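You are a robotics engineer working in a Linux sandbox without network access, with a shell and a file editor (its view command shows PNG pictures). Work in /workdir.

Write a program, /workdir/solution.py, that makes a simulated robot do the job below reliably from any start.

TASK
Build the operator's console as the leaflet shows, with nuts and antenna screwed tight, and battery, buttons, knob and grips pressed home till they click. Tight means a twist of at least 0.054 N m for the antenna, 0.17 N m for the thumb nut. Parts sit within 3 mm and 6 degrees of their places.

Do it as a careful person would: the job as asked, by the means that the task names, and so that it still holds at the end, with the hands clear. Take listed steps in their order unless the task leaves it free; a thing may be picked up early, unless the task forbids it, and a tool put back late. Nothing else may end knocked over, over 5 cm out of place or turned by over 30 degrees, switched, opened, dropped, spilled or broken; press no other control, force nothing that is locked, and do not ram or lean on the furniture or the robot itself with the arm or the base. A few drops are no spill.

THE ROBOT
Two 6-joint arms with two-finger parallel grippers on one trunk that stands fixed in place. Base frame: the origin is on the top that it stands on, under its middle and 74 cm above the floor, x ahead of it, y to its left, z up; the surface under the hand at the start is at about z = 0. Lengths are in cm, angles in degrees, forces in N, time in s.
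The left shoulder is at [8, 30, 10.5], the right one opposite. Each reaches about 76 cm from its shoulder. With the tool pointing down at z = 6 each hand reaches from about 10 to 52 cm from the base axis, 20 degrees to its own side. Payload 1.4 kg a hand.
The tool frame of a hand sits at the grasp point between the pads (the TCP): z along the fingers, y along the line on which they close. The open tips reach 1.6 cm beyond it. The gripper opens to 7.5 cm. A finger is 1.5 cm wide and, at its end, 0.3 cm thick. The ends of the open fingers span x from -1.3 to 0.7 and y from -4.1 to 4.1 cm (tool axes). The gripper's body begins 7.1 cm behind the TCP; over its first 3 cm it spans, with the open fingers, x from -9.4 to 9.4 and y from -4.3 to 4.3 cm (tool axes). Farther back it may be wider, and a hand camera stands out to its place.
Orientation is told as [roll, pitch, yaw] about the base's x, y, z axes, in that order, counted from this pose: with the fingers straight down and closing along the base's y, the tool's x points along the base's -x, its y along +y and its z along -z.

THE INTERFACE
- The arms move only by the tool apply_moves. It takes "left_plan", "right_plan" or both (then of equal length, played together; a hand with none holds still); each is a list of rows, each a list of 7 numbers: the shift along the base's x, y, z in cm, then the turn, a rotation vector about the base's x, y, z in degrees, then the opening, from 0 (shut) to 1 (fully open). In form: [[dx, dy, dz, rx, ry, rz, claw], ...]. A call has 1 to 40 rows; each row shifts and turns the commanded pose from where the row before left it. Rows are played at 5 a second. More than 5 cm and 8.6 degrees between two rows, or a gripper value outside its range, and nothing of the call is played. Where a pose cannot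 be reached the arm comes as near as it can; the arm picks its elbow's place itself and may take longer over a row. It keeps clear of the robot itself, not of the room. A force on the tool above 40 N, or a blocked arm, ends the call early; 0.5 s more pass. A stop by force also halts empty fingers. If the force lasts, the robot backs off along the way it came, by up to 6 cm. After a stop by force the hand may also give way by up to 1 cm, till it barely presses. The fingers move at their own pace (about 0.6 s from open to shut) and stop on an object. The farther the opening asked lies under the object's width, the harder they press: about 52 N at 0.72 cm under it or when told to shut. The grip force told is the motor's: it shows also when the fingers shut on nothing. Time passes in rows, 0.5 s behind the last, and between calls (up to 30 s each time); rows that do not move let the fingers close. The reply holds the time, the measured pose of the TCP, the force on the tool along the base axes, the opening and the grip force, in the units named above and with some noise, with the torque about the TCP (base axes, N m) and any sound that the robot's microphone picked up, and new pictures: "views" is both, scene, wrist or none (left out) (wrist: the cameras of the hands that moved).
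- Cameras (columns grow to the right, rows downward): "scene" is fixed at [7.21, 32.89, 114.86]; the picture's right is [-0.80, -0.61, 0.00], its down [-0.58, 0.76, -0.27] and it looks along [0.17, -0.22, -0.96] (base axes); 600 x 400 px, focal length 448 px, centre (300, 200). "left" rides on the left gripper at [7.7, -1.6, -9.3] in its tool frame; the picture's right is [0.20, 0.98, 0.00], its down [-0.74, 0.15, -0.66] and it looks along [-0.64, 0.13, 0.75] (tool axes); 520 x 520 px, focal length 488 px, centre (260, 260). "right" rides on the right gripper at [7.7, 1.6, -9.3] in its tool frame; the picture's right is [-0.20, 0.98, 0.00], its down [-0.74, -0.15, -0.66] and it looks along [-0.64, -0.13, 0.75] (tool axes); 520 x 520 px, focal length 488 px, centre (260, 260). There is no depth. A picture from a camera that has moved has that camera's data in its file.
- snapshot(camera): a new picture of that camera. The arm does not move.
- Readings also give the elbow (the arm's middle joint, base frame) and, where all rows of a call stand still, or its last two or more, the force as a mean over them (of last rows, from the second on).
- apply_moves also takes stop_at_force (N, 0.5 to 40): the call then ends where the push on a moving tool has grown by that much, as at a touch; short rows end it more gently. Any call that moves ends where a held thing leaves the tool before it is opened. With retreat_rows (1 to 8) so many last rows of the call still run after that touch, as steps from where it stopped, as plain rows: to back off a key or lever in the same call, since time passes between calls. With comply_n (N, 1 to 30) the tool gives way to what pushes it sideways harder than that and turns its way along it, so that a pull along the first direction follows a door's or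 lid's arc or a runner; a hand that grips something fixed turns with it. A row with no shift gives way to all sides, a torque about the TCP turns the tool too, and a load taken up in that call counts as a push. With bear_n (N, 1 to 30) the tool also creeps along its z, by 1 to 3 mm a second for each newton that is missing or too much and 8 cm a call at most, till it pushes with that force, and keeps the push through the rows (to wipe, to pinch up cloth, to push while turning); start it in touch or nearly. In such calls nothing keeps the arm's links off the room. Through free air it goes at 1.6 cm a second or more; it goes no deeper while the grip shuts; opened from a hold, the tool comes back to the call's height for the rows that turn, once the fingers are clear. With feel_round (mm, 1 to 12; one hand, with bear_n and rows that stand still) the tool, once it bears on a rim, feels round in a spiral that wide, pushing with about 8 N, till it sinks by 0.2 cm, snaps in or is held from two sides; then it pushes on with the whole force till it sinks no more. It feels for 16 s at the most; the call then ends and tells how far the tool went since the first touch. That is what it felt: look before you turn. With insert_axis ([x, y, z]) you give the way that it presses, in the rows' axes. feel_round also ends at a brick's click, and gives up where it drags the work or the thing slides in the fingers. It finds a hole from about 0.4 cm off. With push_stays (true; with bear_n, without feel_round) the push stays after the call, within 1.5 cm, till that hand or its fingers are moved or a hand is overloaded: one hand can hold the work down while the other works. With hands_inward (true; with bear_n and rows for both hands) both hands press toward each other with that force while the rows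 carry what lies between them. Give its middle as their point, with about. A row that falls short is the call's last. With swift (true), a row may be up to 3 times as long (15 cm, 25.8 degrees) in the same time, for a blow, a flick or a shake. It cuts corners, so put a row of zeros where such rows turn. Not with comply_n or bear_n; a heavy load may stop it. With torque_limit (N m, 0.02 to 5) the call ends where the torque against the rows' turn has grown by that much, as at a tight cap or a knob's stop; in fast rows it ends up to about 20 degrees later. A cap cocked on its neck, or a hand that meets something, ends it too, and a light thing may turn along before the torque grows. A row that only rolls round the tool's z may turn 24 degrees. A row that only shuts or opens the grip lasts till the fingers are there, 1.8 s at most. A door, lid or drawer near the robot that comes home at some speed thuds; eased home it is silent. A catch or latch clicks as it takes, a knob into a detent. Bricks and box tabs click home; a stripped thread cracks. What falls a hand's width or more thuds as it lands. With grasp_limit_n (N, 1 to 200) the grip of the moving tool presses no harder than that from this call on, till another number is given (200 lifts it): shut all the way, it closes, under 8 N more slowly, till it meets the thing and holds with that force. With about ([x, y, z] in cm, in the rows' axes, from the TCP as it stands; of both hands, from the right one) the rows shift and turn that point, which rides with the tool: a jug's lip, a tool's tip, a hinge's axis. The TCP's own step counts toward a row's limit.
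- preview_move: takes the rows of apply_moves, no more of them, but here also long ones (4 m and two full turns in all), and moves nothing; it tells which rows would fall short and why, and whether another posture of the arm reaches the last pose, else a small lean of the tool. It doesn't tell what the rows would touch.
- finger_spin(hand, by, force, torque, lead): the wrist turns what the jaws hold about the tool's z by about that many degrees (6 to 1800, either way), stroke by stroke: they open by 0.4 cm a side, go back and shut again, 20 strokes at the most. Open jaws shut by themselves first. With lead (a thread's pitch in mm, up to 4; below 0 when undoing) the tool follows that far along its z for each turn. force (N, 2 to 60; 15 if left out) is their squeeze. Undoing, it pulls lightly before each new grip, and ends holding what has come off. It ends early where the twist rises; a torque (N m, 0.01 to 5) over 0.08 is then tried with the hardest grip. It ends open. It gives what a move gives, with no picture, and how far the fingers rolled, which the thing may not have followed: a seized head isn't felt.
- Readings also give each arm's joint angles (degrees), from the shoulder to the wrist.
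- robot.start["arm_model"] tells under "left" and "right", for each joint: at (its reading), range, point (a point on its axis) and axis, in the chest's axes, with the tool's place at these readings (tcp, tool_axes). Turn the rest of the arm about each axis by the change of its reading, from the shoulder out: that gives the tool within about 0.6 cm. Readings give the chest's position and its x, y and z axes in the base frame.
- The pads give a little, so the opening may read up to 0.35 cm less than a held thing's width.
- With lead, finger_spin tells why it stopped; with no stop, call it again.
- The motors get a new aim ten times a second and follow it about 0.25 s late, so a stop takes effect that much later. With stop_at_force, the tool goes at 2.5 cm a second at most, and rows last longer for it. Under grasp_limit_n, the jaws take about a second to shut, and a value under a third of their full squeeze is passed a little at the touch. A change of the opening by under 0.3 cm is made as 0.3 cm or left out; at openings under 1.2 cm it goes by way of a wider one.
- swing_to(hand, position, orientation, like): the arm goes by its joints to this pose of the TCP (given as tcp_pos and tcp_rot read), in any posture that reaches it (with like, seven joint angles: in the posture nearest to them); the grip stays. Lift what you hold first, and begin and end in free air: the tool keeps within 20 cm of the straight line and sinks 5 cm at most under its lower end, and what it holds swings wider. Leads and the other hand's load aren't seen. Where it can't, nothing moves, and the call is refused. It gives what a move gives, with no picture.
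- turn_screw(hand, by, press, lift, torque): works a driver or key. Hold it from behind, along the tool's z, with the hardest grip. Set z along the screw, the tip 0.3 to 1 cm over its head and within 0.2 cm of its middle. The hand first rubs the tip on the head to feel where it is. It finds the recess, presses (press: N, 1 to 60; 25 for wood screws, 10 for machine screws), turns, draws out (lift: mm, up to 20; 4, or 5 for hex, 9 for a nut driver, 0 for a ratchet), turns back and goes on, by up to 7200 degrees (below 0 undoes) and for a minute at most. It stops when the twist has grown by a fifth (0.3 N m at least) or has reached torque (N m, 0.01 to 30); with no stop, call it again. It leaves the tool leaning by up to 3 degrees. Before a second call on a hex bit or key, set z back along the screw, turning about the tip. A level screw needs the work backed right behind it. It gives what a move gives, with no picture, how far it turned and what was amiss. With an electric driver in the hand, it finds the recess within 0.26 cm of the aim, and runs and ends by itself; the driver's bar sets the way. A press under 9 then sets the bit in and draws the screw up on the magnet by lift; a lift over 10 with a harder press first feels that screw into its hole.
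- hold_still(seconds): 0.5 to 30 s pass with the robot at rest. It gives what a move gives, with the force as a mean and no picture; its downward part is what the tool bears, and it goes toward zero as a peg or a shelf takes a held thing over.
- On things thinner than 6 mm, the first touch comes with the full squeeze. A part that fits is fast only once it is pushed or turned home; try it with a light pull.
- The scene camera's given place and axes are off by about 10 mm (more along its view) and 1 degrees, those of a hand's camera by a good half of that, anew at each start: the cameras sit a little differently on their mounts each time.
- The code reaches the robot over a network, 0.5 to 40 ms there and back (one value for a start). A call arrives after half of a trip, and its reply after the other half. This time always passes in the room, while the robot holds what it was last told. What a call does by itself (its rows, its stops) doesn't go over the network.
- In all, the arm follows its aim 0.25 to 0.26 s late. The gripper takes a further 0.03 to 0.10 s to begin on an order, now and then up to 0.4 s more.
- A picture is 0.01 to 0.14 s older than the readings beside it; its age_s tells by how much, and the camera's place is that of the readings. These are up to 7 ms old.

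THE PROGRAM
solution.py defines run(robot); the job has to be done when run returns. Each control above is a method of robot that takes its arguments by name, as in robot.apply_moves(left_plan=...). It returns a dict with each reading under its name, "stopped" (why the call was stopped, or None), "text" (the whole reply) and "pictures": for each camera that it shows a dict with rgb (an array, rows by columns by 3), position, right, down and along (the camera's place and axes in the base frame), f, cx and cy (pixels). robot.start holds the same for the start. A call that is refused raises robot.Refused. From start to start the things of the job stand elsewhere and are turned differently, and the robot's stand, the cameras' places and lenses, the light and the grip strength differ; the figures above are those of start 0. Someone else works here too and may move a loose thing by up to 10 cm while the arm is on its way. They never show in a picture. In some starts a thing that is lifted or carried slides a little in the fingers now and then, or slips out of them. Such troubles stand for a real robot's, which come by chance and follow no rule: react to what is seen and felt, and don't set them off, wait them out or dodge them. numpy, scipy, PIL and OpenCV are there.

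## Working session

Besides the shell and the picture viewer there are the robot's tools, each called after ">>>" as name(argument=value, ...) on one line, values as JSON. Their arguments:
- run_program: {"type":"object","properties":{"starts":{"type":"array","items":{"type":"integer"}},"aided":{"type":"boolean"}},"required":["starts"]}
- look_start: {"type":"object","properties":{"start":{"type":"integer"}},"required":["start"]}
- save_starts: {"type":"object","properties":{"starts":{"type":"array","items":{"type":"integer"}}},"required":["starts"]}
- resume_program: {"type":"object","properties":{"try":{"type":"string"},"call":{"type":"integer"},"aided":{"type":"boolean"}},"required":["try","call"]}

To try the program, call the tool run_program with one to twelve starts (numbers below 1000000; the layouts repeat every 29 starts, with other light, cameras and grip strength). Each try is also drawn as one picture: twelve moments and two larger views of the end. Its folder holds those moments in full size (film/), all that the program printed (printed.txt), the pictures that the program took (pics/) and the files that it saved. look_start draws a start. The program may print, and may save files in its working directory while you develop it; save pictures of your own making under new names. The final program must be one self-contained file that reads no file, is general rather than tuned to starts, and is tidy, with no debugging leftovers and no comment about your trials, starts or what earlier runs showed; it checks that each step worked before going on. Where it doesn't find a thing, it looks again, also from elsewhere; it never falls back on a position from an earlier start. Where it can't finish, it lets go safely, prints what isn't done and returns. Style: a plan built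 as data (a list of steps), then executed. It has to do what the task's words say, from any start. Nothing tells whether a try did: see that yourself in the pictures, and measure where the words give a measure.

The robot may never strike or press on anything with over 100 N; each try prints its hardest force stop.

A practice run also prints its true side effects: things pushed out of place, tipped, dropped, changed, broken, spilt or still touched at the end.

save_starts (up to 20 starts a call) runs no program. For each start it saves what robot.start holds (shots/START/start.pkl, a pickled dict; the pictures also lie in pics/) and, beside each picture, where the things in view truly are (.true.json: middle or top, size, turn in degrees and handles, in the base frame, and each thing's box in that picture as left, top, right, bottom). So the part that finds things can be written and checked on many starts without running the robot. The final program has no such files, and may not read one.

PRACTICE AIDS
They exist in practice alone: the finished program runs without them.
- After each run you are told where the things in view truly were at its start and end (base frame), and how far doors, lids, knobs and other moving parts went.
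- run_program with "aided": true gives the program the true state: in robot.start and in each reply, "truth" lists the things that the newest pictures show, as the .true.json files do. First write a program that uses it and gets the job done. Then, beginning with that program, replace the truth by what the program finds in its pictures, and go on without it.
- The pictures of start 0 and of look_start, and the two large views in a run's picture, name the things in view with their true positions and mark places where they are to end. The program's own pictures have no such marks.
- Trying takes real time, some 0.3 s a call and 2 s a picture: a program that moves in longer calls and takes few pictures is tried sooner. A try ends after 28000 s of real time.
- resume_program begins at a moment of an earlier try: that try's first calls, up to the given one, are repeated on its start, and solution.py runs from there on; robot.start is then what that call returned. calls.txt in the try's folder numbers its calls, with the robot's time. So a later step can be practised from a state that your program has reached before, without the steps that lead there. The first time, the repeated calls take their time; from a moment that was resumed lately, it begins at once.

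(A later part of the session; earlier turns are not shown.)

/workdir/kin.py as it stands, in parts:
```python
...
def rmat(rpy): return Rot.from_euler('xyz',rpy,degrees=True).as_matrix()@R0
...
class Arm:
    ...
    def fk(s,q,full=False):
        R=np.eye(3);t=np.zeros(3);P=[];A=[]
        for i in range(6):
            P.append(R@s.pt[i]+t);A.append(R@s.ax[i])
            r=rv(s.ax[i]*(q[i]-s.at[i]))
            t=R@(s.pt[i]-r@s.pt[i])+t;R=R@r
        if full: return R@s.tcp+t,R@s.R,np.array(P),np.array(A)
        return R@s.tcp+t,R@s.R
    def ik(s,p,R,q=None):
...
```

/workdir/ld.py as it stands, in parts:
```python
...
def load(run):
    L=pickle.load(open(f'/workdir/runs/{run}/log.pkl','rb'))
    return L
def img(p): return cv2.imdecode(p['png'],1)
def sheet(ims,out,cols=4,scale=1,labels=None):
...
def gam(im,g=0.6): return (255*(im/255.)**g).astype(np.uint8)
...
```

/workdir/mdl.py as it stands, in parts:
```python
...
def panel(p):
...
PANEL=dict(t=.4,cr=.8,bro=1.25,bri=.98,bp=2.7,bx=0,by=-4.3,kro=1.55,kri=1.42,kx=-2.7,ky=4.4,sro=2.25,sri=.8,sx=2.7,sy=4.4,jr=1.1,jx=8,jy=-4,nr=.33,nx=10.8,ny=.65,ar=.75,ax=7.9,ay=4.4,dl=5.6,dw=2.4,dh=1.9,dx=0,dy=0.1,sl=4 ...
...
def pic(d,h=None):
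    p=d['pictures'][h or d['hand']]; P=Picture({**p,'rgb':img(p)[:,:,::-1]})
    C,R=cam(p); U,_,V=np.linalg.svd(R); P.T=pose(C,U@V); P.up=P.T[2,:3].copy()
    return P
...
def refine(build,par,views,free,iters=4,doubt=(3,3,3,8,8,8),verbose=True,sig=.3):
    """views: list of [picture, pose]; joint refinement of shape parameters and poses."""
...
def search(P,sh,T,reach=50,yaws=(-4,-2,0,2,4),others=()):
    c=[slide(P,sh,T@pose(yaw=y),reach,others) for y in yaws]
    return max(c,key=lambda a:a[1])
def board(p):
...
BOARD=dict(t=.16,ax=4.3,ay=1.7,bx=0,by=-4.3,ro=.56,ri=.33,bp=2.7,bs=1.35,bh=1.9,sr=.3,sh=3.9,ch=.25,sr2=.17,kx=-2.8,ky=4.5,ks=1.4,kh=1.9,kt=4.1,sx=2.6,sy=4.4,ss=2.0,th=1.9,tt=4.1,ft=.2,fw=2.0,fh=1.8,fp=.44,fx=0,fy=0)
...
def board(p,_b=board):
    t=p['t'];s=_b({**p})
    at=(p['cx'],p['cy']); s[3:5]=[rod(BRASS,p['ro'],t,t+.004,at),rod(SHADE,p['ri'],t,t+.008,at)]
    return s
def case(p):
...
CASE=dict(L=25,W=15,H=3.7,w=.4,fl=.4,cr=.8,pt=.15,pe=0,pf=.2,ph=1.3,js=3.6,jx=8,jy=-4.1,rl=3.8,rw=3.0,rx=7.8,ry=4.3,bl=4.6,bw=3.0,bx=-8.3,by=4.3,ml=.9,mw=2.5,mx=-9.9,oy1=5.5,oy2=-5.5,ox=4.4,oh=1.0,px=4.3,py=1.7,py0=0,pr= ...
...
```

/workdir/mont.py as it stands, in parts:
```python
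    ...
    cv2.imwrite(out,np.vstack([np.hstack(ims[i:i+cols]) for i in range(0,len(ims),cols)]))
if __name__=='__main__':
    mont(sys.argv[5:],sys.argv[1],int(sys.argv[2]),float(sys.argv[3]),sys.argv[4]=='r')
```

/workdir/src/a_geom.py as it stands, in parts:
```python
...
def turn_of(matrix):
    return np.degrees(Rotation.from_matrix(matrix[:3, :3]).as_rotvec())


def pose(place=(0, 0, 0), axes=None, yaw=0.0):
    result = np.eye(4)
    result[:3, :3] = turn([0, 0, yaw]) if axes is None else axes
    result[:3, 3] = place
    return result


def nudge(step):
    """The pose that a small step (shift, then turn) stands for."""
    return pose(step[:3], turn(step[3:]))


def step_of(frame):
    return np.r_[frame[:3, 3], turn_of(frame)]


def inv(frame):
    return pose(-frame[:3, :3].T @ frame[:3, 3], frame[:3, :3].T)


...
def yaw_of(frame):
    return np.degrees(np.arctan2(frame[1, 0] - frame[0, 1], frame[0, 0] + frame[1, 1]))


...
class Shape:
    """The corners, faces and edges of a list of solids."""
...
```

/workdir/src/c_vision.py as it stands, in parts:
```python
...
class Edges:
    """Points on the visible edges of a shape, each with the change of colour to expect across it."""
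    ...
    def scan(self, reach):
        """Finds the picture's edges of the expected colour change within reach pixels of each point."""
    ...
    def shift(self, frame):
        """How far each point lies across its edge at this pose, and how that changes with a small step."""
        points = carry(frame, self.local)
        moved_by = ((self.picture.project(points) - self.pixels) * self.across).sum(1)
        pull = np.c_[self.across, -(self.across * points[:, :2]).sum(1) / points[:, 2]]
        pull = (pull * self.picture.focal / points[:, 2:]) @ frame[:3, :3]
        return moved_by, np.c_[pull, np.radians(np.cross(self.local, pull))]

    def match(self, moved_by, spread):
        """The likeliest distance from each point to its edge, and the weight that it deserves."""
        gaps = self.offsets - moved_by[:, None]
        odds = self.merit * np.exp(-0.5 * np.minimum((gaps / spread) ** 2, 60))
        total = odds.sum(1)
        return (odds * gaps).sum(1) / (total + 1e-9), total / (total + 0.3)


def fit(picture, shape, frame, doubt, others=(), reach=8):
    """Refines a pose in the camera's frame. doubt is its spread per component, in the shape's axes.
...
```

View /workdir/tmp/a.png

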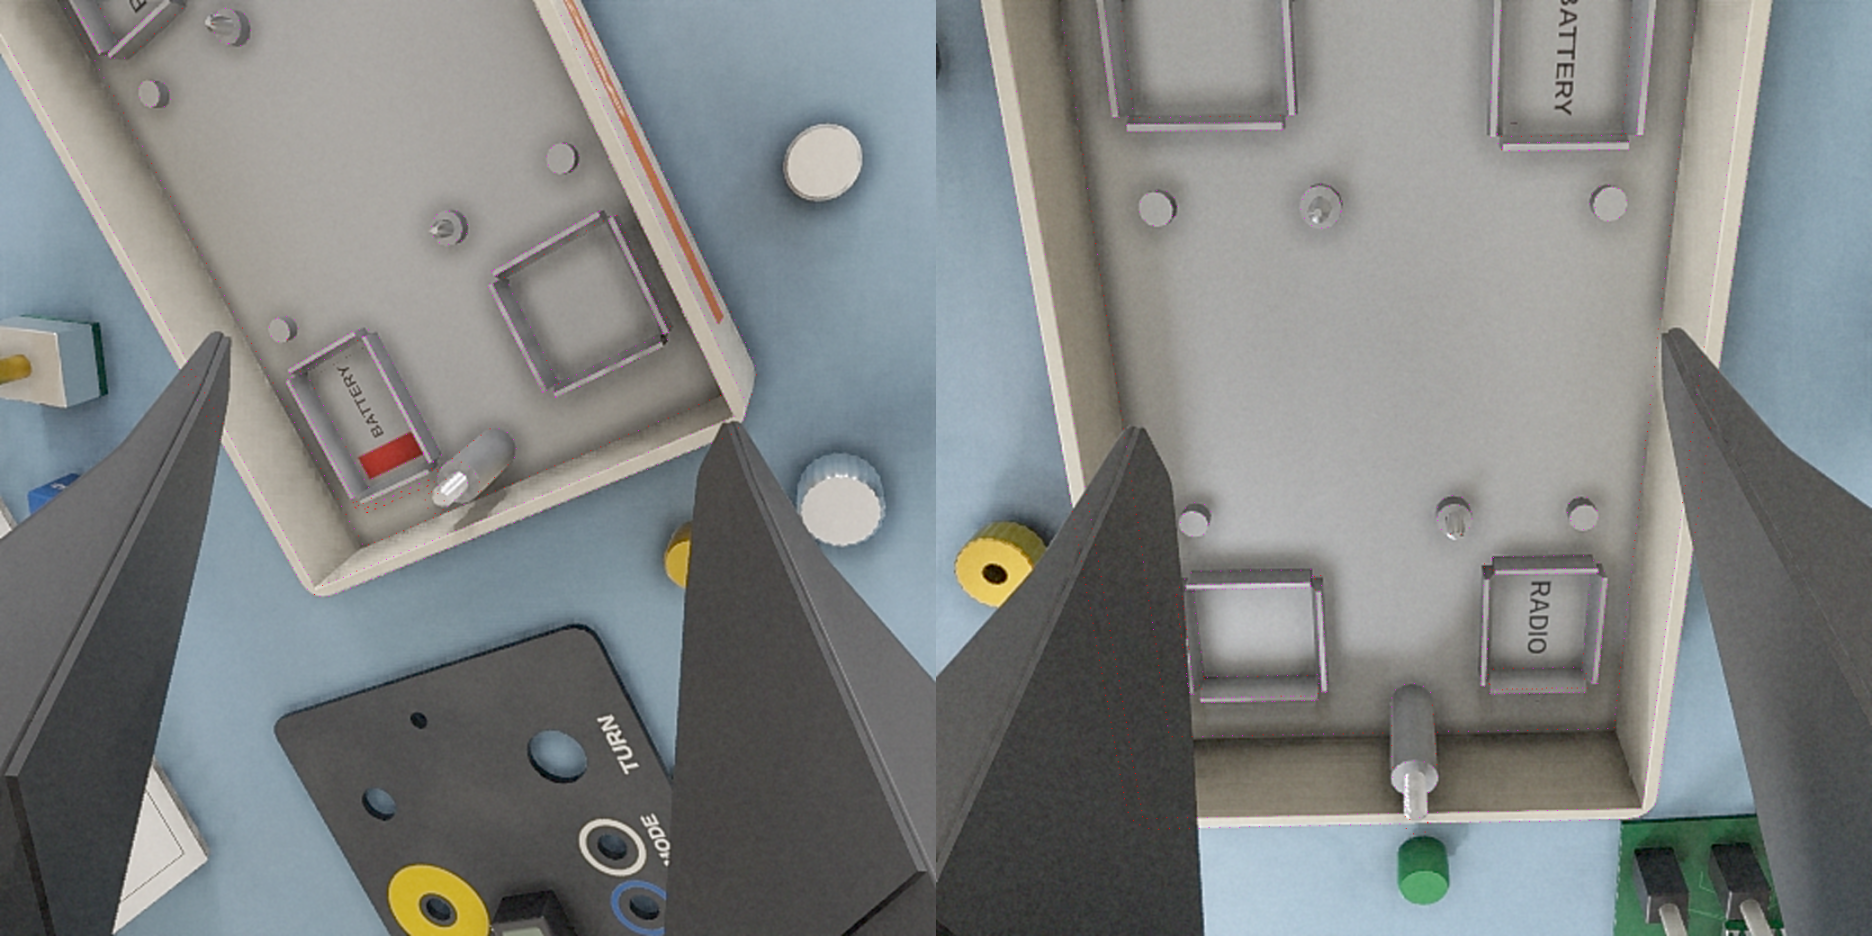

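```bash
cd /workdir; cat > t3.py <<'E'
from mdl import *
import pickle
from kin import Arm,rmat
PANEL.update(t=0.4,bro=1.228,bri=0.955,kro=1.559,kri=1.381,kx=-2.8,ky=4.5,sro=2.236,sri=0.836,sx=2.6,sy=4.4,jr=1.03,jy=-4.05,nr=0.335,ny=0.6,ar=0.62,ax=7.8,ay=4.35,dl=5.55,dw=2.38,dh=1.81,dy=0,sl=4.83,sw=1.67)
BOARD.update(t=.2,ax=4.2,ay=1.8,ro=.54,ri=.34,bs=1.36,bh=2.16,sh=4.1,ch=.19,sr2=.21,ks=1.36,kh=2.15,ss=1.97,th=2.15,ft=.23,fh=2.0,cx=-4.2,cy=-1.5)
par,vs=pickle.load(open('tmp/case.pkl','rb')); par.update(bl=4.58,bx=-8.0,mx=-9.6)
runs=['007_start2','007_start7','007_start10','007_start14']
Ls={r:load(r) for r in runs}
views=[]
for (r,i),T in vs:
    P=pic(Ls[r][i]);P.id=(r,i);views.append([P,T])
par=refine(case,par,views,[k for k in CASE if k!='L'],4)
pickle.dump((par,PANEL,BOARD),open('tmp/pars.pkl','wb'))
obs=[]
shs={'case':Shape(case(par)),'face panel':Shape(panel(PANEL)),'circuit board':Shape(board(BOARD))}
for P,T in views:
    T,s,H=fit(P,shs['case'],T,(2,2,2,5,5,5),reach=4)
    if s>.55: obs.append((*P.id,'case',T,H))
for r in runs:
  L=Ls[r]
  for i,d in enumerate(L):
    if d['tag'] in('face panel','circuit board'):
      t=[t for t in L[0]['truth'] if t['name']==d['tag']][0];sh=shs[d['tag']]
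      P=pic(d);T,v=search(P,sh,inv(P.T)@pose([*t['centre'][:2],0],yaw=t['yaw']))
      T,s,_=fit(P,sh,T,(2,2,2,5,5,5),reach=10);T,s,H=fit(P,sh,T,(2,2,2,5,5,5),reach=4)
      if s>.55: obs.append((r,i,d['tag'],T,H))
pickle.dump(obs,open('tmp/obs.pkl','wb'));print(len(obs))
L=Ls[runs[0]];ch=np.array(L[0]['chest position'])
for h in('left','right'):
  a=Arm(L[0]['arm_model'][h],ch);E=[];M=[]
  for d in L:
    if h+'_tcp_pos' not in d: continue
    q=np.array(d[h+'_joint angles'])[[0,1,3,4,5,6]];p,R=a.fk(q)
    E.append(np.r_[p-d[h+'_tcp_pos'],turn_of(R@rmat(d[h+'_tcp_rot']).T)])
    if h in d['pictures']: M.append(step_of(inv(pose(d[h+'_tcp_pos'],rmat(d[h+'_tcp_rot'])))@pic(d,h).T))
  print(h,'fk err',np.round(np.mean(E,0),3),np.round(np.std(E,0),3));print(' mount',np.round(np.mean(M,0),3),np.round(np.std(M,0),3))
for r in runs:
  for h in('left','right'):
    d=Ls[r][0];print(r,h,np.round(step_of(inv(pose(d[h+'_tcp_pos'],rmat(d[h+'_tcp_rot'])))@pic(d,h).T),2))
for r,i,n,T,H in obs[:26]:
    d=Ls[r][i];W=pic(d).T@T
    print(i,n,d['hand'],np.round(W[:3,3],2),np.round(yaw_of(W),1),np.round(np.degrees(W[:2,2]),1),np.round(np.sqrt(np.diag(np.linalg.inv(H))),2))
E
export OMP_NUM_THREADS=1; python3 t3.py
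```

```text
score [0.33 0.68 0.76 0.88] 91
W=14.980, H=3.904, w=0.406, fl=0.540, cr=0.770, pt=0.167, pe=-0.074, pf=0.096, ph=1.420, js=3.582, jx=7.997, jy=-3.973, rl=3.784, rw=2.981, rx=7.787, ry=4.417, bl=4.585, bw=2.977, bx=-8.000, by=4.213, ml=0.873, mw=2.557?, mx=-9.585, oy1=5.441, oy2=-5.368, ox=4.201, oh=1.112, px=4.200, py=1.652, py0=0.187, pr=0.470, nx=10.800, ny=0.632, nr=0.630, nh=3.922, tr=0.291, tt=5.598, gl=19.971, gw=1.360, gz=2.113, or=0.379
147
left fk err [-0.008  0.003  0.008  0.011 -0.006 -0.007] [0.018 0.025 0.026 0.046 0.058 0.047]
 mount [  7.729  -1.61   -9.343 -34.318 -27.97   74.684] [0.035 0.049 0.021 0.065 0.058 0.028]
right fk err [-0.008  0.001 -0.009  0.014 -0.006 -0.018] [0.021 0.022 0.026 0.041 0.06  0.046]
 mount [  7.734   1.642  -9.309 -29.476 -36.254  96.822] [0.065 0.055 0.032 0.051 0.063 0.035]
007_start2 left [  7.7   -1.6   -9.38 -34.25 -28.05  74.67]
007_start2 right [  7.76   1.69  -9.28 -29.44 -36.28  96.78]
007_start7 left [  7.68  -1.66  -9.36 -34.37 -27.87  74.73]
007_start7 right [  7.7    1.7   -9.33 -29.53 -36.29  96.81]
007_start10 left [  7.8   -1.69  -9.37 -34.43 -27.8   74.77]
007_start10 right [  7.68   1.56  -9.32 -29.57 -36.13  96.88]
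007_start14 left [  7.75  -1.58  -9.33 -34.25 -28.04  74.73]
007_start14 right [  7.82   1.64  -9.31 -29.4  -36.34  96.79]
4 case left [ 33.39 -11.49   0.09] -85.4 [ 0.1 -0.6] [0.07 0.03 0.04 0.17 0.1  0.11]
5 case left [ 33.64 -12.35   1.23] -85.0 [-1.5  1.5] [0.06 0.01 0.04 0.18 0.1  0.09]
7 case left [ 32.1  -12.03   0.97] -84.9 [1.8 1.8] [0.01 0.02 0.04 0.24 0.18 0.1 ]
8 case left [ 32.94 -11.49   0.64] -85.1 [1.  0.1] [0.03 0.04 0.04 0.18 0.22 0.11]
9 case left [ 33.01 -11.93   0.69] -84.8 [-1.6  0.8] [0.01 0.03 0.05 0.27 0.34 0.11]
10 case left [ 32.42 -11.64   0.69] -85.4 [0.4 0.7] [0.04 0.04 0.05 0.17 0.16 0.12]
11 case left [ 32.35 -11.46   0.17] -85.3 [ 1.8 -0.4] [0.02 0.03 0.05 0.31 0.28 0.09]
12 case left [ 32.03 -11.39   0.29] -85.8 [ 1.6 -0. ] [0.03 0.03 0.05 0.21 0.18 0.1 ]
13 case left [ 34.36 -11.95   1.09] -85.0 [0.1 1. ] [0.09 0.02 0.03 0.17 0.08 0.12]
14 case left [ 31.79 -11.66   0.77] -84.9 [0.9 1.8] [0.01 0.03 0.03 0.12 0.16 0.13]
15 case left [ 32.74 -11.44   0.65] -85.2 [1.  0.8] [0.03 0.04 0.04 0.14 0.12 0.11]
17 case left [ 34.09 -11.73   2.09] -84.6 [-0.5  2.7] [0.11 0.08 0.06 0.18 0.11 0.15]
40 case right [ 31.74 -11.86   1.13] -87.9 [0.1 1.2] [0.04 0.06 0.05 0.18 0.12 0.13]
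41 case right [ 31.3  -11.5    0.63] -86.9 [0.4 0.2] [0.02 0.04 0.03 0.09 0.14 0.16]
42 case right [ 31.35 -11.7    0.75] -87.4 [ 1.3 -1.4] [0.01 0.01 0.03 0.19 0.19 0.1 ]
43 case right [ 31.45 -11.93   0.88] -87.7 [0.4 0.3] [0.01 0.01 0.02 0.2  0.1  0.05]
44 case right [ 31.42 -12.02   0.87] -87.7 [0.3 0.3] [0.01 0.01 0.02 0.2  0.12 0.05]
45 case right [ 31.36 -11.71   0.87] -87.5 [ 0.3 -1.8] [0.02 0.01 0.02 0.15 0.08 0.06]
46 case right [ 31.67 -11.49   0.83] -87.7 [-0.1 -0.6] [0.02 0.04 0.05 0.14 0.24 0.16]
47 case right [ 30.5  -11.64   0.35] -87.1 [2.  0.7] [0.02 0.02 0.03 0.14 0.11 0.07]
48 case right [ 31.62 -11.74   0.93] -88.3 [-0.4 -0.9] [0.01 0.02 0.03 0.13 0.2  0.11]
49 case right [ 31.73 -11.74   0.99] -88.3 [-1.2 -1.5] [0.03 0.03 0.03 0.1  0.14 0.1 ]
50 case right [ 31.54 -11.62   0.94] -88.0 [-0.8 -0.7] [0.03 0.05 0.04 0.12 0.19 0.17]
51 case right [ 31.19 -11.72   0.9 ] -87.7 [ 1.1 -1.7] [0.02 0.01 0.02 0.15 0.09 0.05]
52 case right [ 31.84 -12.07   1.12] -87.6 [0.3 0.9] [0.04 0.03 0.06 0.29 0.14 0.09]
53 case right [ 31.88 -11.79   1.05] -87.3 [0.5 0.2] [0.03 0.03 0.05 0.21 0.15 0.09]
```

```bash
cd /workdir; cat > t4.py <<'E'
from mdl import *
import pickle,sys
from kin import Arm,rmat
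from scipy.optimize import least_squares
np.set_printoptions(precision=2,suppress=True,linewidth=160)
obs=pickle.load(open('tmp/obs.pkl','rb'))
MOUNT={'left':nudge(np.array([7.73,-1.63,-9.33,-34.32,-27.97,74.70])),'right':nudge(np.array([7.73,1.63,-9.33,-29.48,-36.25,96.82]))}
def grav(a,q):
    p,R,P,A=a.fk(q,True)
    ms=[(1,(P[1]+P[2])/2,1.4),(2,(P[2]+P[3])/2,1.0),(3,P[4],.45),(4,P[5],.4),(5,p-R[:,2]*10+R[:,0]*1,.7)]
    return np.array([sum(A[j]@np.cross(c-P[j],[0,0,-9.81*m])/100 for k,c,m in ms if k>=j) for j in range(6)])
def run(r,use):
    L=load(r);ch=np.array(L[0]['chest position']);arm={h:Arm(L[0]['arm_model'][h],ch) for h in MOUNT}
    O=[]
    for rr,i,n,T,H in obs:
        if rr!=r: continue
        d=L[i];h=d['hand'];a=arm[h]
        q,_=a.ik(np.array(d[h+'_tcp_pos']),rmat(d[h+'_tcp_rot']),np.array(d[h+'_joint angles'])[[0,1,3,4,5,6]])
        qc,_=a.ik(*d['cmd'][h],q); j=i-1
        while h+'_joint angles' not in L[j]: j-=1
        q0=np.array(L[j][h+'_joint angles'])[[0,1,3,4,5,6]]
        W=np.linalg.inv(np.linalg.inv(H)+np.diag([.01,.01,.01,.03,.03,.03])**2)
        O.append((h,n,q,np.sign(q-q0),grav(a,q),T,np.linalg.cholesky(W).T,qc-q,pic(d).T@T))
    names=sorted({o[1] for o in O})
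    x0=np.zeros(2*30+3*len(names))
    for k,n in enumerate(names):
        W=[o[-1] for o in O if o[1]==n][0];x0[60+3*k:63+3*k]=[*W[:2,3],yaw_of(W)]
    sig=np.r_[[3]*6,[.6]*3,[1.5]*3,[1 if 'c' in use else 1e-4]*6,[1 if 'b' in use else 1e-4]*6,[.5 if 's' in use else 1e-4]*6]
    def res(x,raw=False):
        out=[];E=[]
        for h,n,q,s,g,T,Lw,e,_ in O:
            y=x[:30] if h=='left' else x[30:60]
            p,R=arm[h].fk(q+y[:6]+y[12:18]*g+y[18:24]*s)
            k=names.index(n);ob=x[60+3*k:63+3*k]
            C=nudge(y[24:30])@pose(p,R)@MOUNT[h]@nudge(y[6:12])
            e=step_of(inv(T)@inv(C)@pose([*ob[:2],0],yaw=ob[2]));out.append(Lw@e);E.append(e)
        if raw: return np.array(E),np.array(out)
        return np.r_[np.concatenate(out),x[:30]/sig,x[30:60]/sig]
    s=least_squares(res,x0,loss='soft_l1',f_scale=3,max_nfev=15,x_scale=np.r_[sig,sig,np.ones(3*len(names))])
    E,Z=res(s.x,True)
    print(r,use,len(O),'rms',np.sqrt((E**2).mean(0)),'chi',np.sqrt((Z**2).mean()).round(2),np.median(abs(Z)).round(2))
    if len(use)>1:
      for y in(s.x[:30],s.x[30:60]): print('  off',y[:6],'mount',y[6:12],'\n   comp',y[12:18],'back',y[18:24],'base',y[24:30])
    return s.x
for r in ['007_start2','007_start7','007_start10']:
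    for use in('','c','b','cb'): run(r,use)
E
export OMP_NUM_THREADS=1; time python3 t4.py
```

```text
007_start2  42 rms [0.09 0.11 0.09 0.49 0.34 0.26] chi 4.06 2.01
007_start2 c 42 rms [0.1  0.16 0.1  0.69 0.39 0.45] chi 6.02 2.83
007_start2 b 42 rms [0.09 0.1  0.1  0.56 0.31 0.36] chi 4.69 2.48
007_start2 cb 42 rms [0.12 0.25 0.14 0.81 0.72 0.81] chi 9.97 4.25
  off [-0.78  0.42  0.33  0.47 -0.3  -1.49] mount [-0.21 -0.07  0.02  0.07 -0.89  0.09] 
   comp [-0.   -0.1   0.12 -0.03  0.03 -0.  ] back [-0.16  0.01 -0.04 -0.17  0.03 -0.1 ] base [-0. -0. -0.  0. -0.  0.]
  off [ 0.27  1.71 -0.21 -1.37  0.53 -0.57] mount [-0.08  0.01  0.22  0.95 -0.36 -0.35] 
   comp [ 0.   -0.12  0.03  0.06 -0.1   0.03] back [-0.33 -0.07 -0.06 -0.01 -0.07  0.04] base [ 0.  0. -0. -0.  0.  0.]
007_start7  36 rms [0.19 0.15 0.17 1.12 0.52 0.59] chi 7.44 3.79
007_start7 c 36 rms [0.21 0.14 0.16 0.99 0.55 0.57] chi 7.34 3.78
007_start7 b 36 rms [0.18 0.13 0.19 1.13 0.51 0.51] chi 6.9 3.3
007_start7 cb 36 rms [0.23 0.15 0.19 1.36 0.49 0.45] chi 8.61 3.57
  off [ 0.48 -1.13 -0.26 -0.67  1.64  0.08] mount [-0.35 -0.18 -0.23 -0.22 -0.6   0.1 ] 
   comp [ 0.    0.03  0.05  0.15 -0.06  0.  ] back [-0.06  0.18 -0.02 -0.21 -0.36  0.03] base [-0.  0. -0.  0. -0.  0.]
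  off [-0.34 -0.02 -0.26 -0.   -2.2  -0.48] mount [-0.19 -0.16 -0.15  0.35 -0.21 -0.03] 
   comp [ 0.    0.07 -0.04 -0.05 -0.09  0.01] back [-0.14 -0.11  0.08 -0.2  -0.13 -0.2 ] base [-0.  0.  0. -0. -0. -0.]
007_start10  38 rms [0.11 0.12 0.13 0.6  0.44 0.31] chi 4.95 2.64
007_start10 c 38 rms [0.14 0.17 0.17 0.78 0.76 0.36] chi 7.1 3.25
007_start10 b 38 rms [0.07 0.08 0.09 0.39 0.36 0.19] chi 3.35 1.71
007_start10 cb 38 rms [0.09 0.07 0.08 0.32 0.33 0.19] chi 3.42 1.8
  off [ 1.53  0.37 -0.12 -3.36  0.77  2.5 ] mount [-0.16  0.25 -0.64 -0.01  0.04 -0.48] 
   comp [ 0.   -0.03  0.1  -0.01  0.84  0.31] back [-0.26 -0.17 -0.17 -0.04 -0.05 -0.24] base [-0.  0. -0.  0. -0.  0.]
  off [-0.94  0.2  -1.02  0.78  2.54 -1.85] mount [-0.24  0.1  -0.75 -0.18 -0.54 -0.73] 
   comp [-0.   -0.01  0.24  0.24  0.5  -0.22] back [-0.16 -0.05  0.02 -0.07 -0.09 -0.25] base [-0.  0. -0. -0. -0. -0.]
real	1m11.718s
user	1m9.998s
sys	0m1.017s
```

```bash
cd /workdir; cat > t4.py <<'E'
from mdl import *
import pickle,sys
from kin import Arm,rmat
np.set_printoptions(precision=2,suppress=True,linewidth=160)
obs=pickle.load(open('tmp/obs.pkl','rb'))
MOUNT={'left':nudge(np.array([7.73,-1.63,-9.33,-34.32,-27.97,74.70])),'right':nudge(np.array([7.73,1.63,-9.33,-29.48,-36.25,96.82]))}
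def grav(a,q):
    p,R,P,A=a.fk(q,True)
    ms=[(1,(P[1]+P[2])/2,1.4),(2,(P[2]+P[3])/2,1.0),(3,P[4],.45),(4,P[5],.4),(5,p-R[:,2]*10+R[:,0]*1,.7)]
    return np.array([sum(A[j]@np.cross(c-P[j],[0,0,-9.81*m])/100 for k,c,m in ms if k>=j) for j in range(6)])
def twist(T,P,A): return np.r_[T[:3,:3].T@np.radians(np.cross(A,T[:3,3]-P)),T[:3,:3].T@A]
def prep(r):
    L=load(r);ch=np.array(L[0]['chest position']);arm={h:Arm(L[0]['arm_model'][h],ch) for h in MOUNT}
    O=[]
    for rr,i,n,T,H in obs:
        if rr!=r: continue
        d=L[i];h=d['hand'];a=arm[h]
        q,_=a.ik(np.array(d[h+'_tcp_pos']),rmat(d[h+'_tcp_rot']),np.array(d[h+'_joint angles'])[[0,1,3,4,5,6]])
        qc,_=a.ik(*d['cmd'][h],q); j=i-1
        while h+'_joint angles' not in L[j]: j-=1
        q0=np.array(L[j][h+'_joint angles'])[[0,1,3,4,5,6]]
        W=np.linalg.inv(np.linalg.inv(H)+np.diag([.01,.01,.01,.03,.03,.03])**2)
        O.append((h,n,q,np.sign(q-q0),grav(a,q),T,np.linalg.cholesky(W).T,qc-q,pic(d).T@T))
    return O,arm
def run(r,O,arm,use,show=False):
    names=sorted({o[1] for o in O});N=54
    x=np.zeros(2*N+3*len(names))
    for k,n in enumerate(names):
        W=[o[-1] for o in O if o[1]==n][0];x[2*N+3*k:2*N+3+3*k]=[*W[:2,3],yaw_of(W)]
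    u=lambda c,v:[v if c in use else 1e-4]*6
    sig=np.r_[[3]*6,[.6]*3,[1.5]*3,u('c',1),u('b',1),u('s',.5),u('g',1),u('k',1),u('k',1),u('t',1)];sig=np.r_[sig,sig,[100]*3*len(names)]
    x0=x.copy()
    for it in range(12):
        A=np.diag(sig**-2.);b=-(x-x0)/sig**2;E=[];Z=[]
        for h,n,q,s,g,T,Lw,e,_ in O:
            o=0 if h=='left' else N;y=x[o:o+N]
            F=[np.ones(6),None,g,s,None,(q-arm[h].at)/57,np.sin(np.radians(q*2)),np.cos(np.radians(q*2)),np.tanh(g/.1)]
            qq=q+sum(y[6*k:6*k+6]*f for k,f in enumerate(F) if f is not None)
            p,R,P,Ax=arm[h].fk(qq,True)
            k=names.index(n);ob=x[2*N+3*k:2*N+3+3*k];Ob=pose([*ob[:2],0],yaw=ob[2]);B=nudge(y[24:30])
            C=B@pose(p,R)@MOUNT[h]@nudge(y[6:12])
            e=step_of(inv(T)@inv(C)@Ob);J=np.zeros((6,len(x)))
            Jq=-np.array([twist(Ob,P[j],Ax[j]) for j in range(6)]).T
            for kk,f in enumerate(F):
                if f is not None: J[:,o+6*kk:o+6*kk+6]=Jq*f
            for Fr,c,sg in((C,o+6,-1),(B,o+24,-1)):
                for j in range(3): J[:3,c+j]=sg*Ob[:3,:3].T@Fr[:3,j];J[:,c+3+j]=sg*twist(Ob,Fr[:3,3],Fr[:3,j])
            J[:3,2*N+3*k]=Ob[0,:3];J[:3,2*N+3*k+1]=Ob[1,:3];J[5,2*N+3*k+2]=1
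            z=Lw@e;J=Lw@J;w=1/(1+z@z/36) if it>2 else 1
            A+=w*J.T@J;b-=w*J.T@z;E.append(e);Z.append(z)
        x+=np.linalg.solve(A,b)
    E=np.array(E);Z=np.array(Z)
    print(r,use.ljust(5),len(O),'rms',np.sqrt((E**2).mean(0)),'chi',np.sqrt((Z**2).mean()).round(2),np.median(abs(Z)).round(2))
    if show:
      for y in(x[:N],x[N:2*N]): print('  off',y[:6],'mount',y[6:12],'\n   comp',y[12:18],'back',y[18:24],'\n   base',y[24:30],'gain',y[30:36],'t',y[48:54])
if __name__=='__main__':
  for r in ['007_start2','007_start7','007_start10','007_start14']:
    O,arm=prep(r)
    for use in('','b','bc','bs','bg','bk','bt'): run(r,O,arm,use,use=='bc')
E
export OMP_NUM_THREADS=1; time python3 t4.py
```

```text
007_start2       42 rms [0.08 0.11 0.09 0.53 0.31 0.25] chi 4.01 2.05
007_start2 b     42 rms [0.06 0.07 0.09 0.38 0.27 0.14] chi 2.7 1.48
007_start2 bc    42 rms [0.06 0.06 0.09 0.32 0.26 0.12] chi 2.54 1.28
  off [-0.84  0.23  0.94  0.95 -0.56 -4.38] mount [ 0.08 -0.29 -0.12  0.41 -0.62  0.8 ] 
   comp [ 0.   -0.02 -0.12  0.56  1.04 -0.47] back [-0.15 -0.03 -0.08 -0.14 -0.09 -0.16] 
   base [ 0. -0.  0.  0. -0. -0.] gain [-0. -0. -0.  0. -0.  0.] t [ 0.  0.  0.  0.  0. -0.]
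  off [ 1.17  0.02  0.69 -0.95  0.8   2.46] mount [ 0.14 -0.11  0.55  1.08 -0.45  0.21] 
   comp [ 0.   -0.03 -0.06  0.32  0.16  0.27] back [-0.17 -0.03  0.02 -0.04 -0.1  -0.07] 
   base [-0.  0.  0. -0. -0.  0.] gain [-0. -0. -0. -0.  0.  0.] t [ 0.  0.  0.  0. -0. -0.]
007_start2 bs    42 rms [0.06 0.04 0.05 0.15 0.16 0.08] chi 1.81 0.8
007_start2 bg    42 rms [0.05 0.06 0.08 0.34 0.23 0.12] chi 2.53 1.3
007_start2 bk    42 rms [0.05 0.06 0.08 0.35 0.24 0.12] chi 2.46 1.36
007_start2 bt    42 rms [0.06 0.06 0.08 0.37 0.27 0.13] chi 2.5 1.43
007_start7       36 rms [0.08 0.09 0.12 0.52 0.51 0.25] chi 3.78 2.51
007_start7 b     36 rms [0.06 0.08 0.12 0.42 0.46 0.14] chi 2.81 1.78
007_start7 bc    36 rms [0.05 0.06 0.1  0.36 0.38 0.11] chi 2.4 1.29
  off [ 1.56 -0.06 -1.08 -2.19  1.84 -1.37] mount [-0.5  -0.1  -0.31 -0.39 -0.38  1.03] 
   comp [0.   0.04 0.1  0.39 0.63 0.04] back [-0.12 -0.08 -0.03 -0.06 -0.09 -0.09] 
   base [-0.  0.  0.  0. -0.  0.] gain [ 0.  0. -0. -0.  0. -0.] t [ 0. -0. -0.  0. -0.  0.]
  off [-2.29 -0.67 -2.59 -0.06 -2.58  0.57] mount [-0.19 -0.36 -0.58 -0.04 -0.1   0.36] 
   comp [ 0.    0.1   0.62 -0.24  0.79  1.2 ] back [-0.14  0.01  0.04 -0.07 -0.1  -0.17] 
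   base [ 0. -0.  0. -0. -0. -0.] gain [ 0. -0. -0.  0. -0. -0.] t [ 0. -0. -0.  0.  0.  0.]
007_start7 bs    36 rms [0.04 0.04 0.04 0.19 0.2  0.09] chi 1.58 0.83
007_start7 bg    36 rms [0.05 0.07 0.09 0.38 0.32 0.13] chi 2.52 1.46
007_start7 bk    36 rms [0.04 0.06 0.09 0.33 0.33 0.14] chi 2.25 1.41
007_start7 bt    36 rms [0.05 0.07 0.12 0.4  0.39 0.14] chi 2.63 1.41
007_start10       38 rms [0.1  0.09 0.09 0.45 0.33 0.25] chi 3.76 2.4
007_start10 b     38 rms [0.06 0.07 0.09 0.45 0.31 0.16] chi 2.77 1.61
007_start10 bc    38 rms [0.05 0.05 0.09 0.39 0.3  0.16] chi 2.44 1.43
  off [ 1.56 -0.84  1.69 -2.84  0.76  2.62] mount [-0.14  0.03 -0.46  0.04  0.12 -0.48] 
   comp [ 0.    0.04 -0.21  0.62  0.85  0.77] back [-0.13 -0.08 -0.06 -0.05 -0.09 -0.18] 
   base [-0.  0. -0.  0. -0.  0.] gain [ 0. -0. -0.  0. -0. -0.] t [ 0. -0.  0.  0. -0. -0.]
  off [-0.5   0.36 -1.04  0.94  2.45 -1.59] mount [-0.2   0.06 -0.64  0.06 -0.62 -0.77] 
   comp [ 0.   -0.03  0.16  0.57  0.8  -0.75] back [-0.17 -0.03  0.02 -0.08 -0.1  -0.22] 
   base [ 0. -0. -0. -0. -0. -0.] gain [ 0. -0. -0.  0. -0. -0.] t [ 0.  0. -0.  0. -0. -0.]
007_start10 bs    38 rms [0.04 0.04 0.04 0.22 0.18 0.11] chi 1.72 0.96
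007_start10 bg    38 rms [0.05 0.05 0.08 0.33 0.28 0.15] chi 2.26 1.13
007_start10 bk    38 rms [0.05 0.04 0.08 0.32 0.27 0.19] chi 2.09 1.22
007_start10 bt    38 rms [0.05 0.06 0.09 0.4  0.31 0.17] chi 2.51 1.39
007_start14       31 rms [0.11 0.08 0.08 0.52 0.71 0.28] chi 3.56 1.85
007_start14 b     31 rms [0.07 0.05 0.06 0.42 0.67 0.18] chi 2.59 1.47
007_start14 bc    31 rms [0.07 0.05 0.06 0.41 0.63 0.18] chi 2.42 1.19
  off [ 0.22 -0.61  3.21 -1.83 -2.18  0.82] mount [ 0.1  -0.44  0.14 -0.35  0.13 -0.3 ] 
   comp [ 0.    0.   -0.52  0.87  0.66 -0.03] back [-0.11 -0.01 -0.05 -0.13 -0.09 -0.15] 
   base [-0.  0. -0.  0. -0.  0.] gain [ 0.  0. -0.  0.  0. -0.] t [ 0. -0.  0.  0.  0.  0.]
  off [-0.58 -0.81  2.67 -0.96  0.17  0.82] mount [ 0.59  0.24  0.95 -0.01  0.02 -0.66] 
   comp [ 0.    0.03 -0.28  0.25 -0.68  0.87] back [-0.17 -0.04  0.01 -0.02 -0.26 -0.3 ] 
   base [ 0. -0.  0. -0. -0. -0.] gain [ 0.  0. -0. -0. -0. -0.] t [ 0. -0.  0.  0.  0.  0.]
007_start14 bs    31 rms [0.06 0.04 0.05 0.27 0.27 0.12] chi 2.05 1.0
007_start14 bg    31 rms [0.07 0.05 0.06 0.42 0.68 0.18] chi 2.56 1.41
007_start14 bk    31 rms [0.08 0.05 0.06 0.41 0.69 0.16] chi 2.36 1.08
007_start14 bt    31 rms [0.07 0.05 0.06 0.43 0.66 0.18] chi 2.56 1.33
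real	0m9.544s
user	0m9.141s
sys	0m0.354s
```

```bash
cd /workdir; cat > t5.py <<'E'
from t4 import *
for r in ['007_start2','007_start7','007_start10','007_start14']:
    O,arm=prep(r)
    for use in('bs','bsc','bsg','bsk','bst'): run(r,O,arm,use,use=='bsc')
# lens check
par,PANEL,BOARD=pickle.load(open('tmp/pars.pkl','rb'))
shs={'case':Shape(case(par)),'face panel':Shape(panel(PANEL)),'circuit board':Shape(board(BOARD))}
for r in ['007_start2','007_start7','007_start10','007_start14']:
  L=load(r)
  for h in('left','right'):
    H=np.eye(4)*1e-3;g=np.zeros(4)
    for rr,i,n,T,_ in obs:
        if rr!=r or L[i]['hand']!=h: continue
        P=pic(L[i]);e=Edges(P,shs[n],T,most=1500);e.scan(2);m,J=e.shift(T);res,w=e.match(m,.8)
        u=(e.pixels-P.centre);rad=(u*e.across).sum(1)
        Jp=np.c_[rad/100,rad*(u**2).sum(1)/P.focal**2/100,e.across]
        A=np.linalg.inv((J.T*w)@J);B=(J.T*w)@Jp
        H+=(Jp.T*w)@Jp-B.T@A@B;g+=(Jp.T*w)@res-B.T@A@((J.T*w)@res)
    print(r,h,'f%,k1%,cx,cy',np.linalg.solve(H,g),np.sqrt(np.diag(np.linalg.inv(H)))*.5)
E
export OMP_NUM_THREADS=1; time python3 t5.py
```

```text
007_start2 bs    42 rms [0.06 0.04 0.05 0.15 0.16 0.08] chi 1.81 0.8
007_start2 bsc   42 rms [0.05 0.04 0.04 0.13 0.13 0.07] chi 1.5 0.72
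  off [-1.06 -0.91  0.65  1.4  -0.88 -4.65] mount [ 0.12 -0.1  -0.24  0.44 -0.67  0.6 ] 
   comp [ 0.    0.06 -0.03  0.48  0.78 -0.29] back [-0.17 -0.04 -0.01 -0.07 -0.09 -0.18] 
   base [ 0.05 -0.2  -0.78  0.4  -0.45 -0.02] gain [ 0. -0.  0. -0.  0. -0.] t [ 0. -0.  0.  0.  0. -0.]
  off [ 0.92 -0.25  0.89 -1.01  0.66 -0.29] mount [ 0.59 -0.04  0.46  1.26 -1.97  2.37] 
   comp [ 0.    0.05 -0.03  0.46  0.46 -0.16] back [-0.16 -0.04  0.02 -0.03 -0.1  -0.13] 
   base [-0.06  0.2  -0.3  -0.16 -0.81  0.02] gain [ 0. -0. -0. -0.  0. -0.] t [ 0. -0.  0.  0.  0. -0.]
007_start2 bsg   42 rms [0.05 0.04 0.04 0.14 0.13 0.08] chi 1.55 0.65
007_start2 bsk   42 rms [0.05 0.03 0.03 0.13 0.14 0.07] chi 1.43 0.7
007_start2 bst   42 rms [0.05 0.04 0.04 0.13 0.14 0.09] chi 1.56 0.84
007_start7 bs    36 rms [0.04 0.04 0.04 0.19 0.2  0.09] chi 1.58 0.83
007_start7 bsc   36 rms [0.04 0.03 0.03 0.18 0.14 0.08] chi 1.29 0.74
  off [ 1.67  0.5  -1.65 -2.09  1.77 -2.91] mount [-0.79 -0.04 -0.21 -0.08  0.56 -0.32] 
   comp [ 0.    0.03  0.13  0.44  0.86 -0.17] back [-0.12 -0.04 -0.01 -0.06 -0.09 -0.12] 
   base [-0.11  0.06 -0.22 -0.04 -0.7   0.01] gain [ 0.  0.  0. -0.  0. -0.] t [ 0.  0. -0.  0.  0.  0.]
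  off [-2.24 -0.35 -0.32  0.28 -2.77  0.39] mount [-0.13 -0.16 -0.67  0.06 -0.23  0.76] 
   comp [0.   0.06 0.15 0.11 0.41 1.05] back [-0.14  0.    0.05 -0.05 -0.1  -0.15] 
   base [ 0.09 -0.05 -0.76 -0.39 -0.83 -0.01] gain [-0. -0. -0.  0. -0. -0.] t [ 0. -0. -0.  0.  0.  0.]
007_start7 bsg   36 rms [0.04 0.03 0.03 0.16 0.16 0.08] chi 1.37 0.67
007_start7 bsk   36 rms [0.03 0.03 0.03 0.14 0.16 0.08] chi 1.14 0.69
007_start7 bst   36 rms [0.04 0.03 0.04 0.18 0.14 0.1 ] chi 1.33 0.74
007_start10 bs    38 rms [0.04 0.04 0.04 0.22 0.18 0.11] chi 1.72 0.96
007_start10 bsc   38 rms [0.03 0.03 0.04 0.2  0.17 0.11] chi 1.32 0.7
  off [ 1.64  0.29  0.12 -3.03  0.54  0.94] mount [-0.47 -0.04 -0.29  0.19  1.17 -1.79] 
   comp [0.   0.04 0.02 0.53 0.96 0.11] back [-0.12 -0.04 -0.03 -0.07 -0.12 -0.19] 
   base [-0.06  0.13  0.12 -0.01 -0.89 -0.  ] gain [ 0.  0. -0.  0. -0. -0.] t [ 0.  0.  0.  0. -0. -0.]
  off [-0.59 -0.33 -0.12  1.3   2.24 -2.55] mount [-0.05  0.11 -0.77 -0.2  -1.09  0.27] 
   comp [ 0.    0.03 -0.04  0.61  0.46 -0.13] back [-0.19 -0.02  0.06 -0.02 -0.06 -0.2 ] 
   base [ 0.05 -0.12 -0.75 -0.48 -0.35  0.  ] gain [ 0. -0. -0.  0. -0. -0.] t [ 0. -0. -0.  0. -0. -0.]
007_start10 bsg   38 rms [0.03 0.03 0.04 0.16 0.14 0.09] chi 1.32 0.6
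007_start10 bsk   38 rms [0.03 0.02 0.04 0.16 0.15 0.11] chi 1.18 0.61
007_start10 bst   38 rms [0.03 0.03 0.04 0.22 0.17 0.11] chi 1.54 0.84
007_start14 bs    31 rms [0.06 0.04 0.05 0.27 0.27 0.12] chi 2.05 1.0
007_start14 bsc   31 rms [0.05 0.04 0.05 0.21 0.23 0.13] chi 1.89 0.9
  off [-0.02  0.49  0.88 -1.61 -2.3   1.86] mount [ 0.3  -0.49  0.12 -0.46 -0.51  0.48] 
   comp [ 0.    0.03 -0.16  0.66  0.94  0.24] back [-0.09 -0.02 -0.02 -0.09 -0.05 -0.13] 
   base [-0.01  0.08 -0.24  0.19 -1.09  0.01] gain [-0.  0.  0.  0. -0. -0.] t [ 0.  0.  0.  0.  0. -0.]
  off [-0.27 -0.25  2.36 -1.56  0.25  1.44] mount [ 0.47  0.08  1.07  0.    0.58 -0.78] 
   comp [ 0.    0.02 -0.2   0.49 -0.06  1.59] back [-0.16 -0.03  0.02 -0.01 -0.24 -0.3 ] 
   base [ 0.01 -0.08  0.16 -0.16 -0.47 -0.01] gain [ 0.  0.  0. -0. -0. -0.] t [ 0. -0.  0.  0.  0.  0.]
007_start14 bsg   31 rms [0.06 0.04 0.05 0.21 0.2  0.11] chi 1.86 0.87
007_start14 bsk   31 rms [0.06 0.04 0.05 0.21 0.19 0.1 ] chi 1.67 0.68
007_start14 bst   31 rms [0.06 0.04 0.05 0.21 0.25 0.12] chi 1.97 0.85
007_start2 left f%,k1%,cx,cy [-0.41 -0.14  0.58 -0.16] [0.1  0.07 0.19 0.32]
007_start2 right f%,k1%,cx,cy [ 0.1   0.46 -0.09  0.86] [0.05 0.08 0.16 0.2 ]
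007_start7 left f%,k1%,cx,cy [-0.31 -0.57  0.11  1.36] [0.07 0.07 0.17 0.31]
007_start7 right f%,k1%,cx,cy [-0.13 -0.16  0.9  -0.27] [0.07 0.09 0.17 0.28]
007_start10 left f%,k1%,cx,cy [-0.53 -0.58 -0.61  0.19] [0.07 0.08 0.17 0.33]
007_start10 right f%,k1%,cx,cy [-0.26 -0.66 -0.65  0.4 ] [0.09 0.09 0.26 0.33]
007_start14 left f%,k1%,cx,cy [-0.56 -0.55 -1.42  0.54] [0.06 0.08 0.18 0.28]
007_start14 right f%,k1%,cx,cy [-1.52 -1.68  1.08 -3.51] [0.13 0.19 0.36 0.41]
real	0m10.281s
user	0m9.806s
sys	0m0.394s
```

```bash
cd /workdir; cat > t6.py <<'E'
from t4 import *
for r in ['007_start2','007_start7','007_start10','007_start14']:
    L=load(r);ch=np.array(L[0]['chest position'])
    for h in MOUNT:
        a=Arm(L[0]['arm_model'][h],ch);D=[];qp=None
        for d in L:
            if h+'_tcp_pos' not in d: continue
            q,_=a.ik(np.array(d[h+'_tcp_pos']),rmat(d[h+'_tcp_rot']),np.array(d[h+'_joint angles'])[[0,1,3,4,5,6]])
            if d.get('hand')==h and d['tag']!='fingers':
                qc,_=a.ik(*d['cmd'][h],q);p,R,P,A=a.fk(q,True)
                tau=np.cross(A,(p-P)/100)@d[h+'_force']+A@d[h+'_torque']
                D.append((qc-q,q-qp,grav(a,q),tau))
            qp=q
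        e,dq,g,tau=map(np.array,zip(*D));out=[]
        for j in range(6):
            m=abs(dq[:,j])>4;s=np.sign(dq[m,j]);X=np.c_[s,s*abs(g[m,j]),g[m,j],s*0+1] if j in(1,2,3) else np.c_[s,s*0+1]
            c=np.linalg.lstsq(X,e[m,j],rcond=None)[0]
            k=np.linalg.lstsq(np.c_[e[:,j],np.ones(len(e))],tau[:,j],rcond=None)[0]
            out.append(f'j{j} {c} sd{np.std(e[m,j]-X@c):.2f} k{k[0]:.2f}')
        print(r,h,*out,sep=' | ')
print(g[:5])
E
export OMP_NUM_THREADS=1; time python3 t6.py
```

```text
007_start2 | left | j0 [ 0.42 -0.03] sd0.17 k-0.33 | j1 [ 0.56  0.08 -0.03  0.14] sd0.20 k0.18 | j2 [ 0.24  0.16 -0.04 -0.02] sd0.25 k-0.83 | j3 [ 0.85  0.2  -0.07  0.02] sd0.26 k0.33 | j4 [0.99 0.03] sd0.23 k-0.01 | j5 [ 1.06 -0.06] sd0.20 k-0.05
007_start2 | right | j0 [0.34 0.03] sd0.22 k-0.05 | j1 [ 0.26  0.11 -0.    0.06] sd0.28 k0.26 | j2 [ 0.99  0.01 -0.11  0.22] sd0.33 k-0.92 | j3 [ 0.72  0.32 -0.03  0.06] sd0.29 k0.49 | j4 [ 1.   -0.08] sd0.23 k-0.02 | j5 [1.03 0.12] sd0.24 k-0.04
007_start7 | left | j0 [0.34 0.04] sd0.16 k-0.29 | j1 [ 0.42  0.09  0.03 -0.25] sd0.25 k0.26 | j2 [ 0.61  0.1  -0.26  1.1 ] sd0.31 k-0.86 | j3 [ 0.79  1.51  1.27 -0.05] sd0.25 k0.48 | j4 [ 1.11 -0.07] sd0.18 k-0.02 | j5 [ 1.09 -0.08] sd0.26 k0.01
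007_start7 | right | j0 [0.31 0.06] sd0.22 k-0.21 | j1 [ 0.37  0.12 -0.02  0.02] sd0.23 k0.19 | j2 [-0.14  0.22  0.11 -0.76] sd0.31 k-0.87 | j3 [0.66 0.81 0.09 0.  ] sd0.33 k0.39 | j4 [0.94 0.01] sd0.22 k-0.04 | j5 [1.3 0.2] sd0.25 k-0.04
007_start10 | left | j0 [0.41 0.01] sd0.23 k-0.35 | j1 [ 0.29  0.1   0.   -0.07] sd0.24 k0.26 | j2 [ 0.35  0.13  0.06 -0.43] sd0.37 k-0.85 | j3 [ 0.61  0.55  0.07 -0.1 ] sd0.30 k0.31 | j4 [ 1.15 -0.04] sd0.26 k0.00 | j5 [1.25 0.06] sd0.29 k-0.04
007_start10 | right | j0 [ 0.35 -0.04] sd0.23 k-0.37 | j1 [ 0.28  0.13 -0.1   0.43] sd0.21 k0.23 | j2 [ 0.47  0.08  0.24 -1.3 ] sd0.27 k-0.97 | j3 [ 0.86  0.03 -0.17 -0.09] sd0.30 k0.36 | j4 [0.93 0.04] sd0.22 k-0.04 | j5 [1.25 0.09] sd0.30 k-0.04
007_start14 | left | j0 [0.18 0.01] sd0.26 k-0.37 | j1 [ 0.13  0.15  0.02 -0.18] sd0.24 k0.20 | j2 [-0.19  0.24  0.37 -2.29] sd0.42 k-0.78 | j3 [ 0.95 -0.28 -0.17  0.06] sd0.34 k0.36 | j4 [ 1.09 -0.15] sd0.30 k-0.01 | j5 [1.14 0.13] sd0.30 k-0.02
007_start14 | right | j0 [ 0.23 -0.05] sd0.25 k-0.05 | j1 [-0.25  0.17  0.02 -0.39] sd0.23 k0.19 | j2 [-0.15  0.17  0.19 -0.97] sd0.42 k-0.80 | j3 [ 0.77  0.69  0.13 -0.08] sd0.24 k0.17 | j4 [1.15 0.02] sd0.22 k-0.00 | j5 [ 1.2  -0.04] sd0.31 k-0.06
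[[ 0.    7.    5.31  0.49  0.01 -0.  ]
 [ 0.    4.84  5.53  0.48  0.52 -0.06]
 [ 0.    1.56  5.51  0.44 -0.39  0.16]
 [ 0.    5.06  5.21  0.14  0.31 -0.06]
 [ 0.    6.19  5.53  0.48 -0.52  0.07]]
real	0m1.069s
user	0m0.984s
sys	0m0.079s
```

```bash
cd /workdir; python3 -c "
from ld import *
L=load('007_start2')
g=lambda d:gam(img(d['pictures'][d['hand']]),.5)
sheet([g(L[i]) for i in (34,36,39,83,85,88)],'tmp/a.png',3,1.2)
print([(L[i]['claw'],L[i][L[i]['hand']+'_opening']) for i in list(range(34,40))+list(range(83,89))])
"
```

```text
[(1, 7.5), (0.75, 5.6), (0.5, 3.81), (0.3, 2.3), (0.15, 1.1), (0, 0.0), (1, 7.5), (0.75, 5.6), (0.5, 3.81), (0.3, 2.3), (0.15, 1.1), (0, 0.0)]
```

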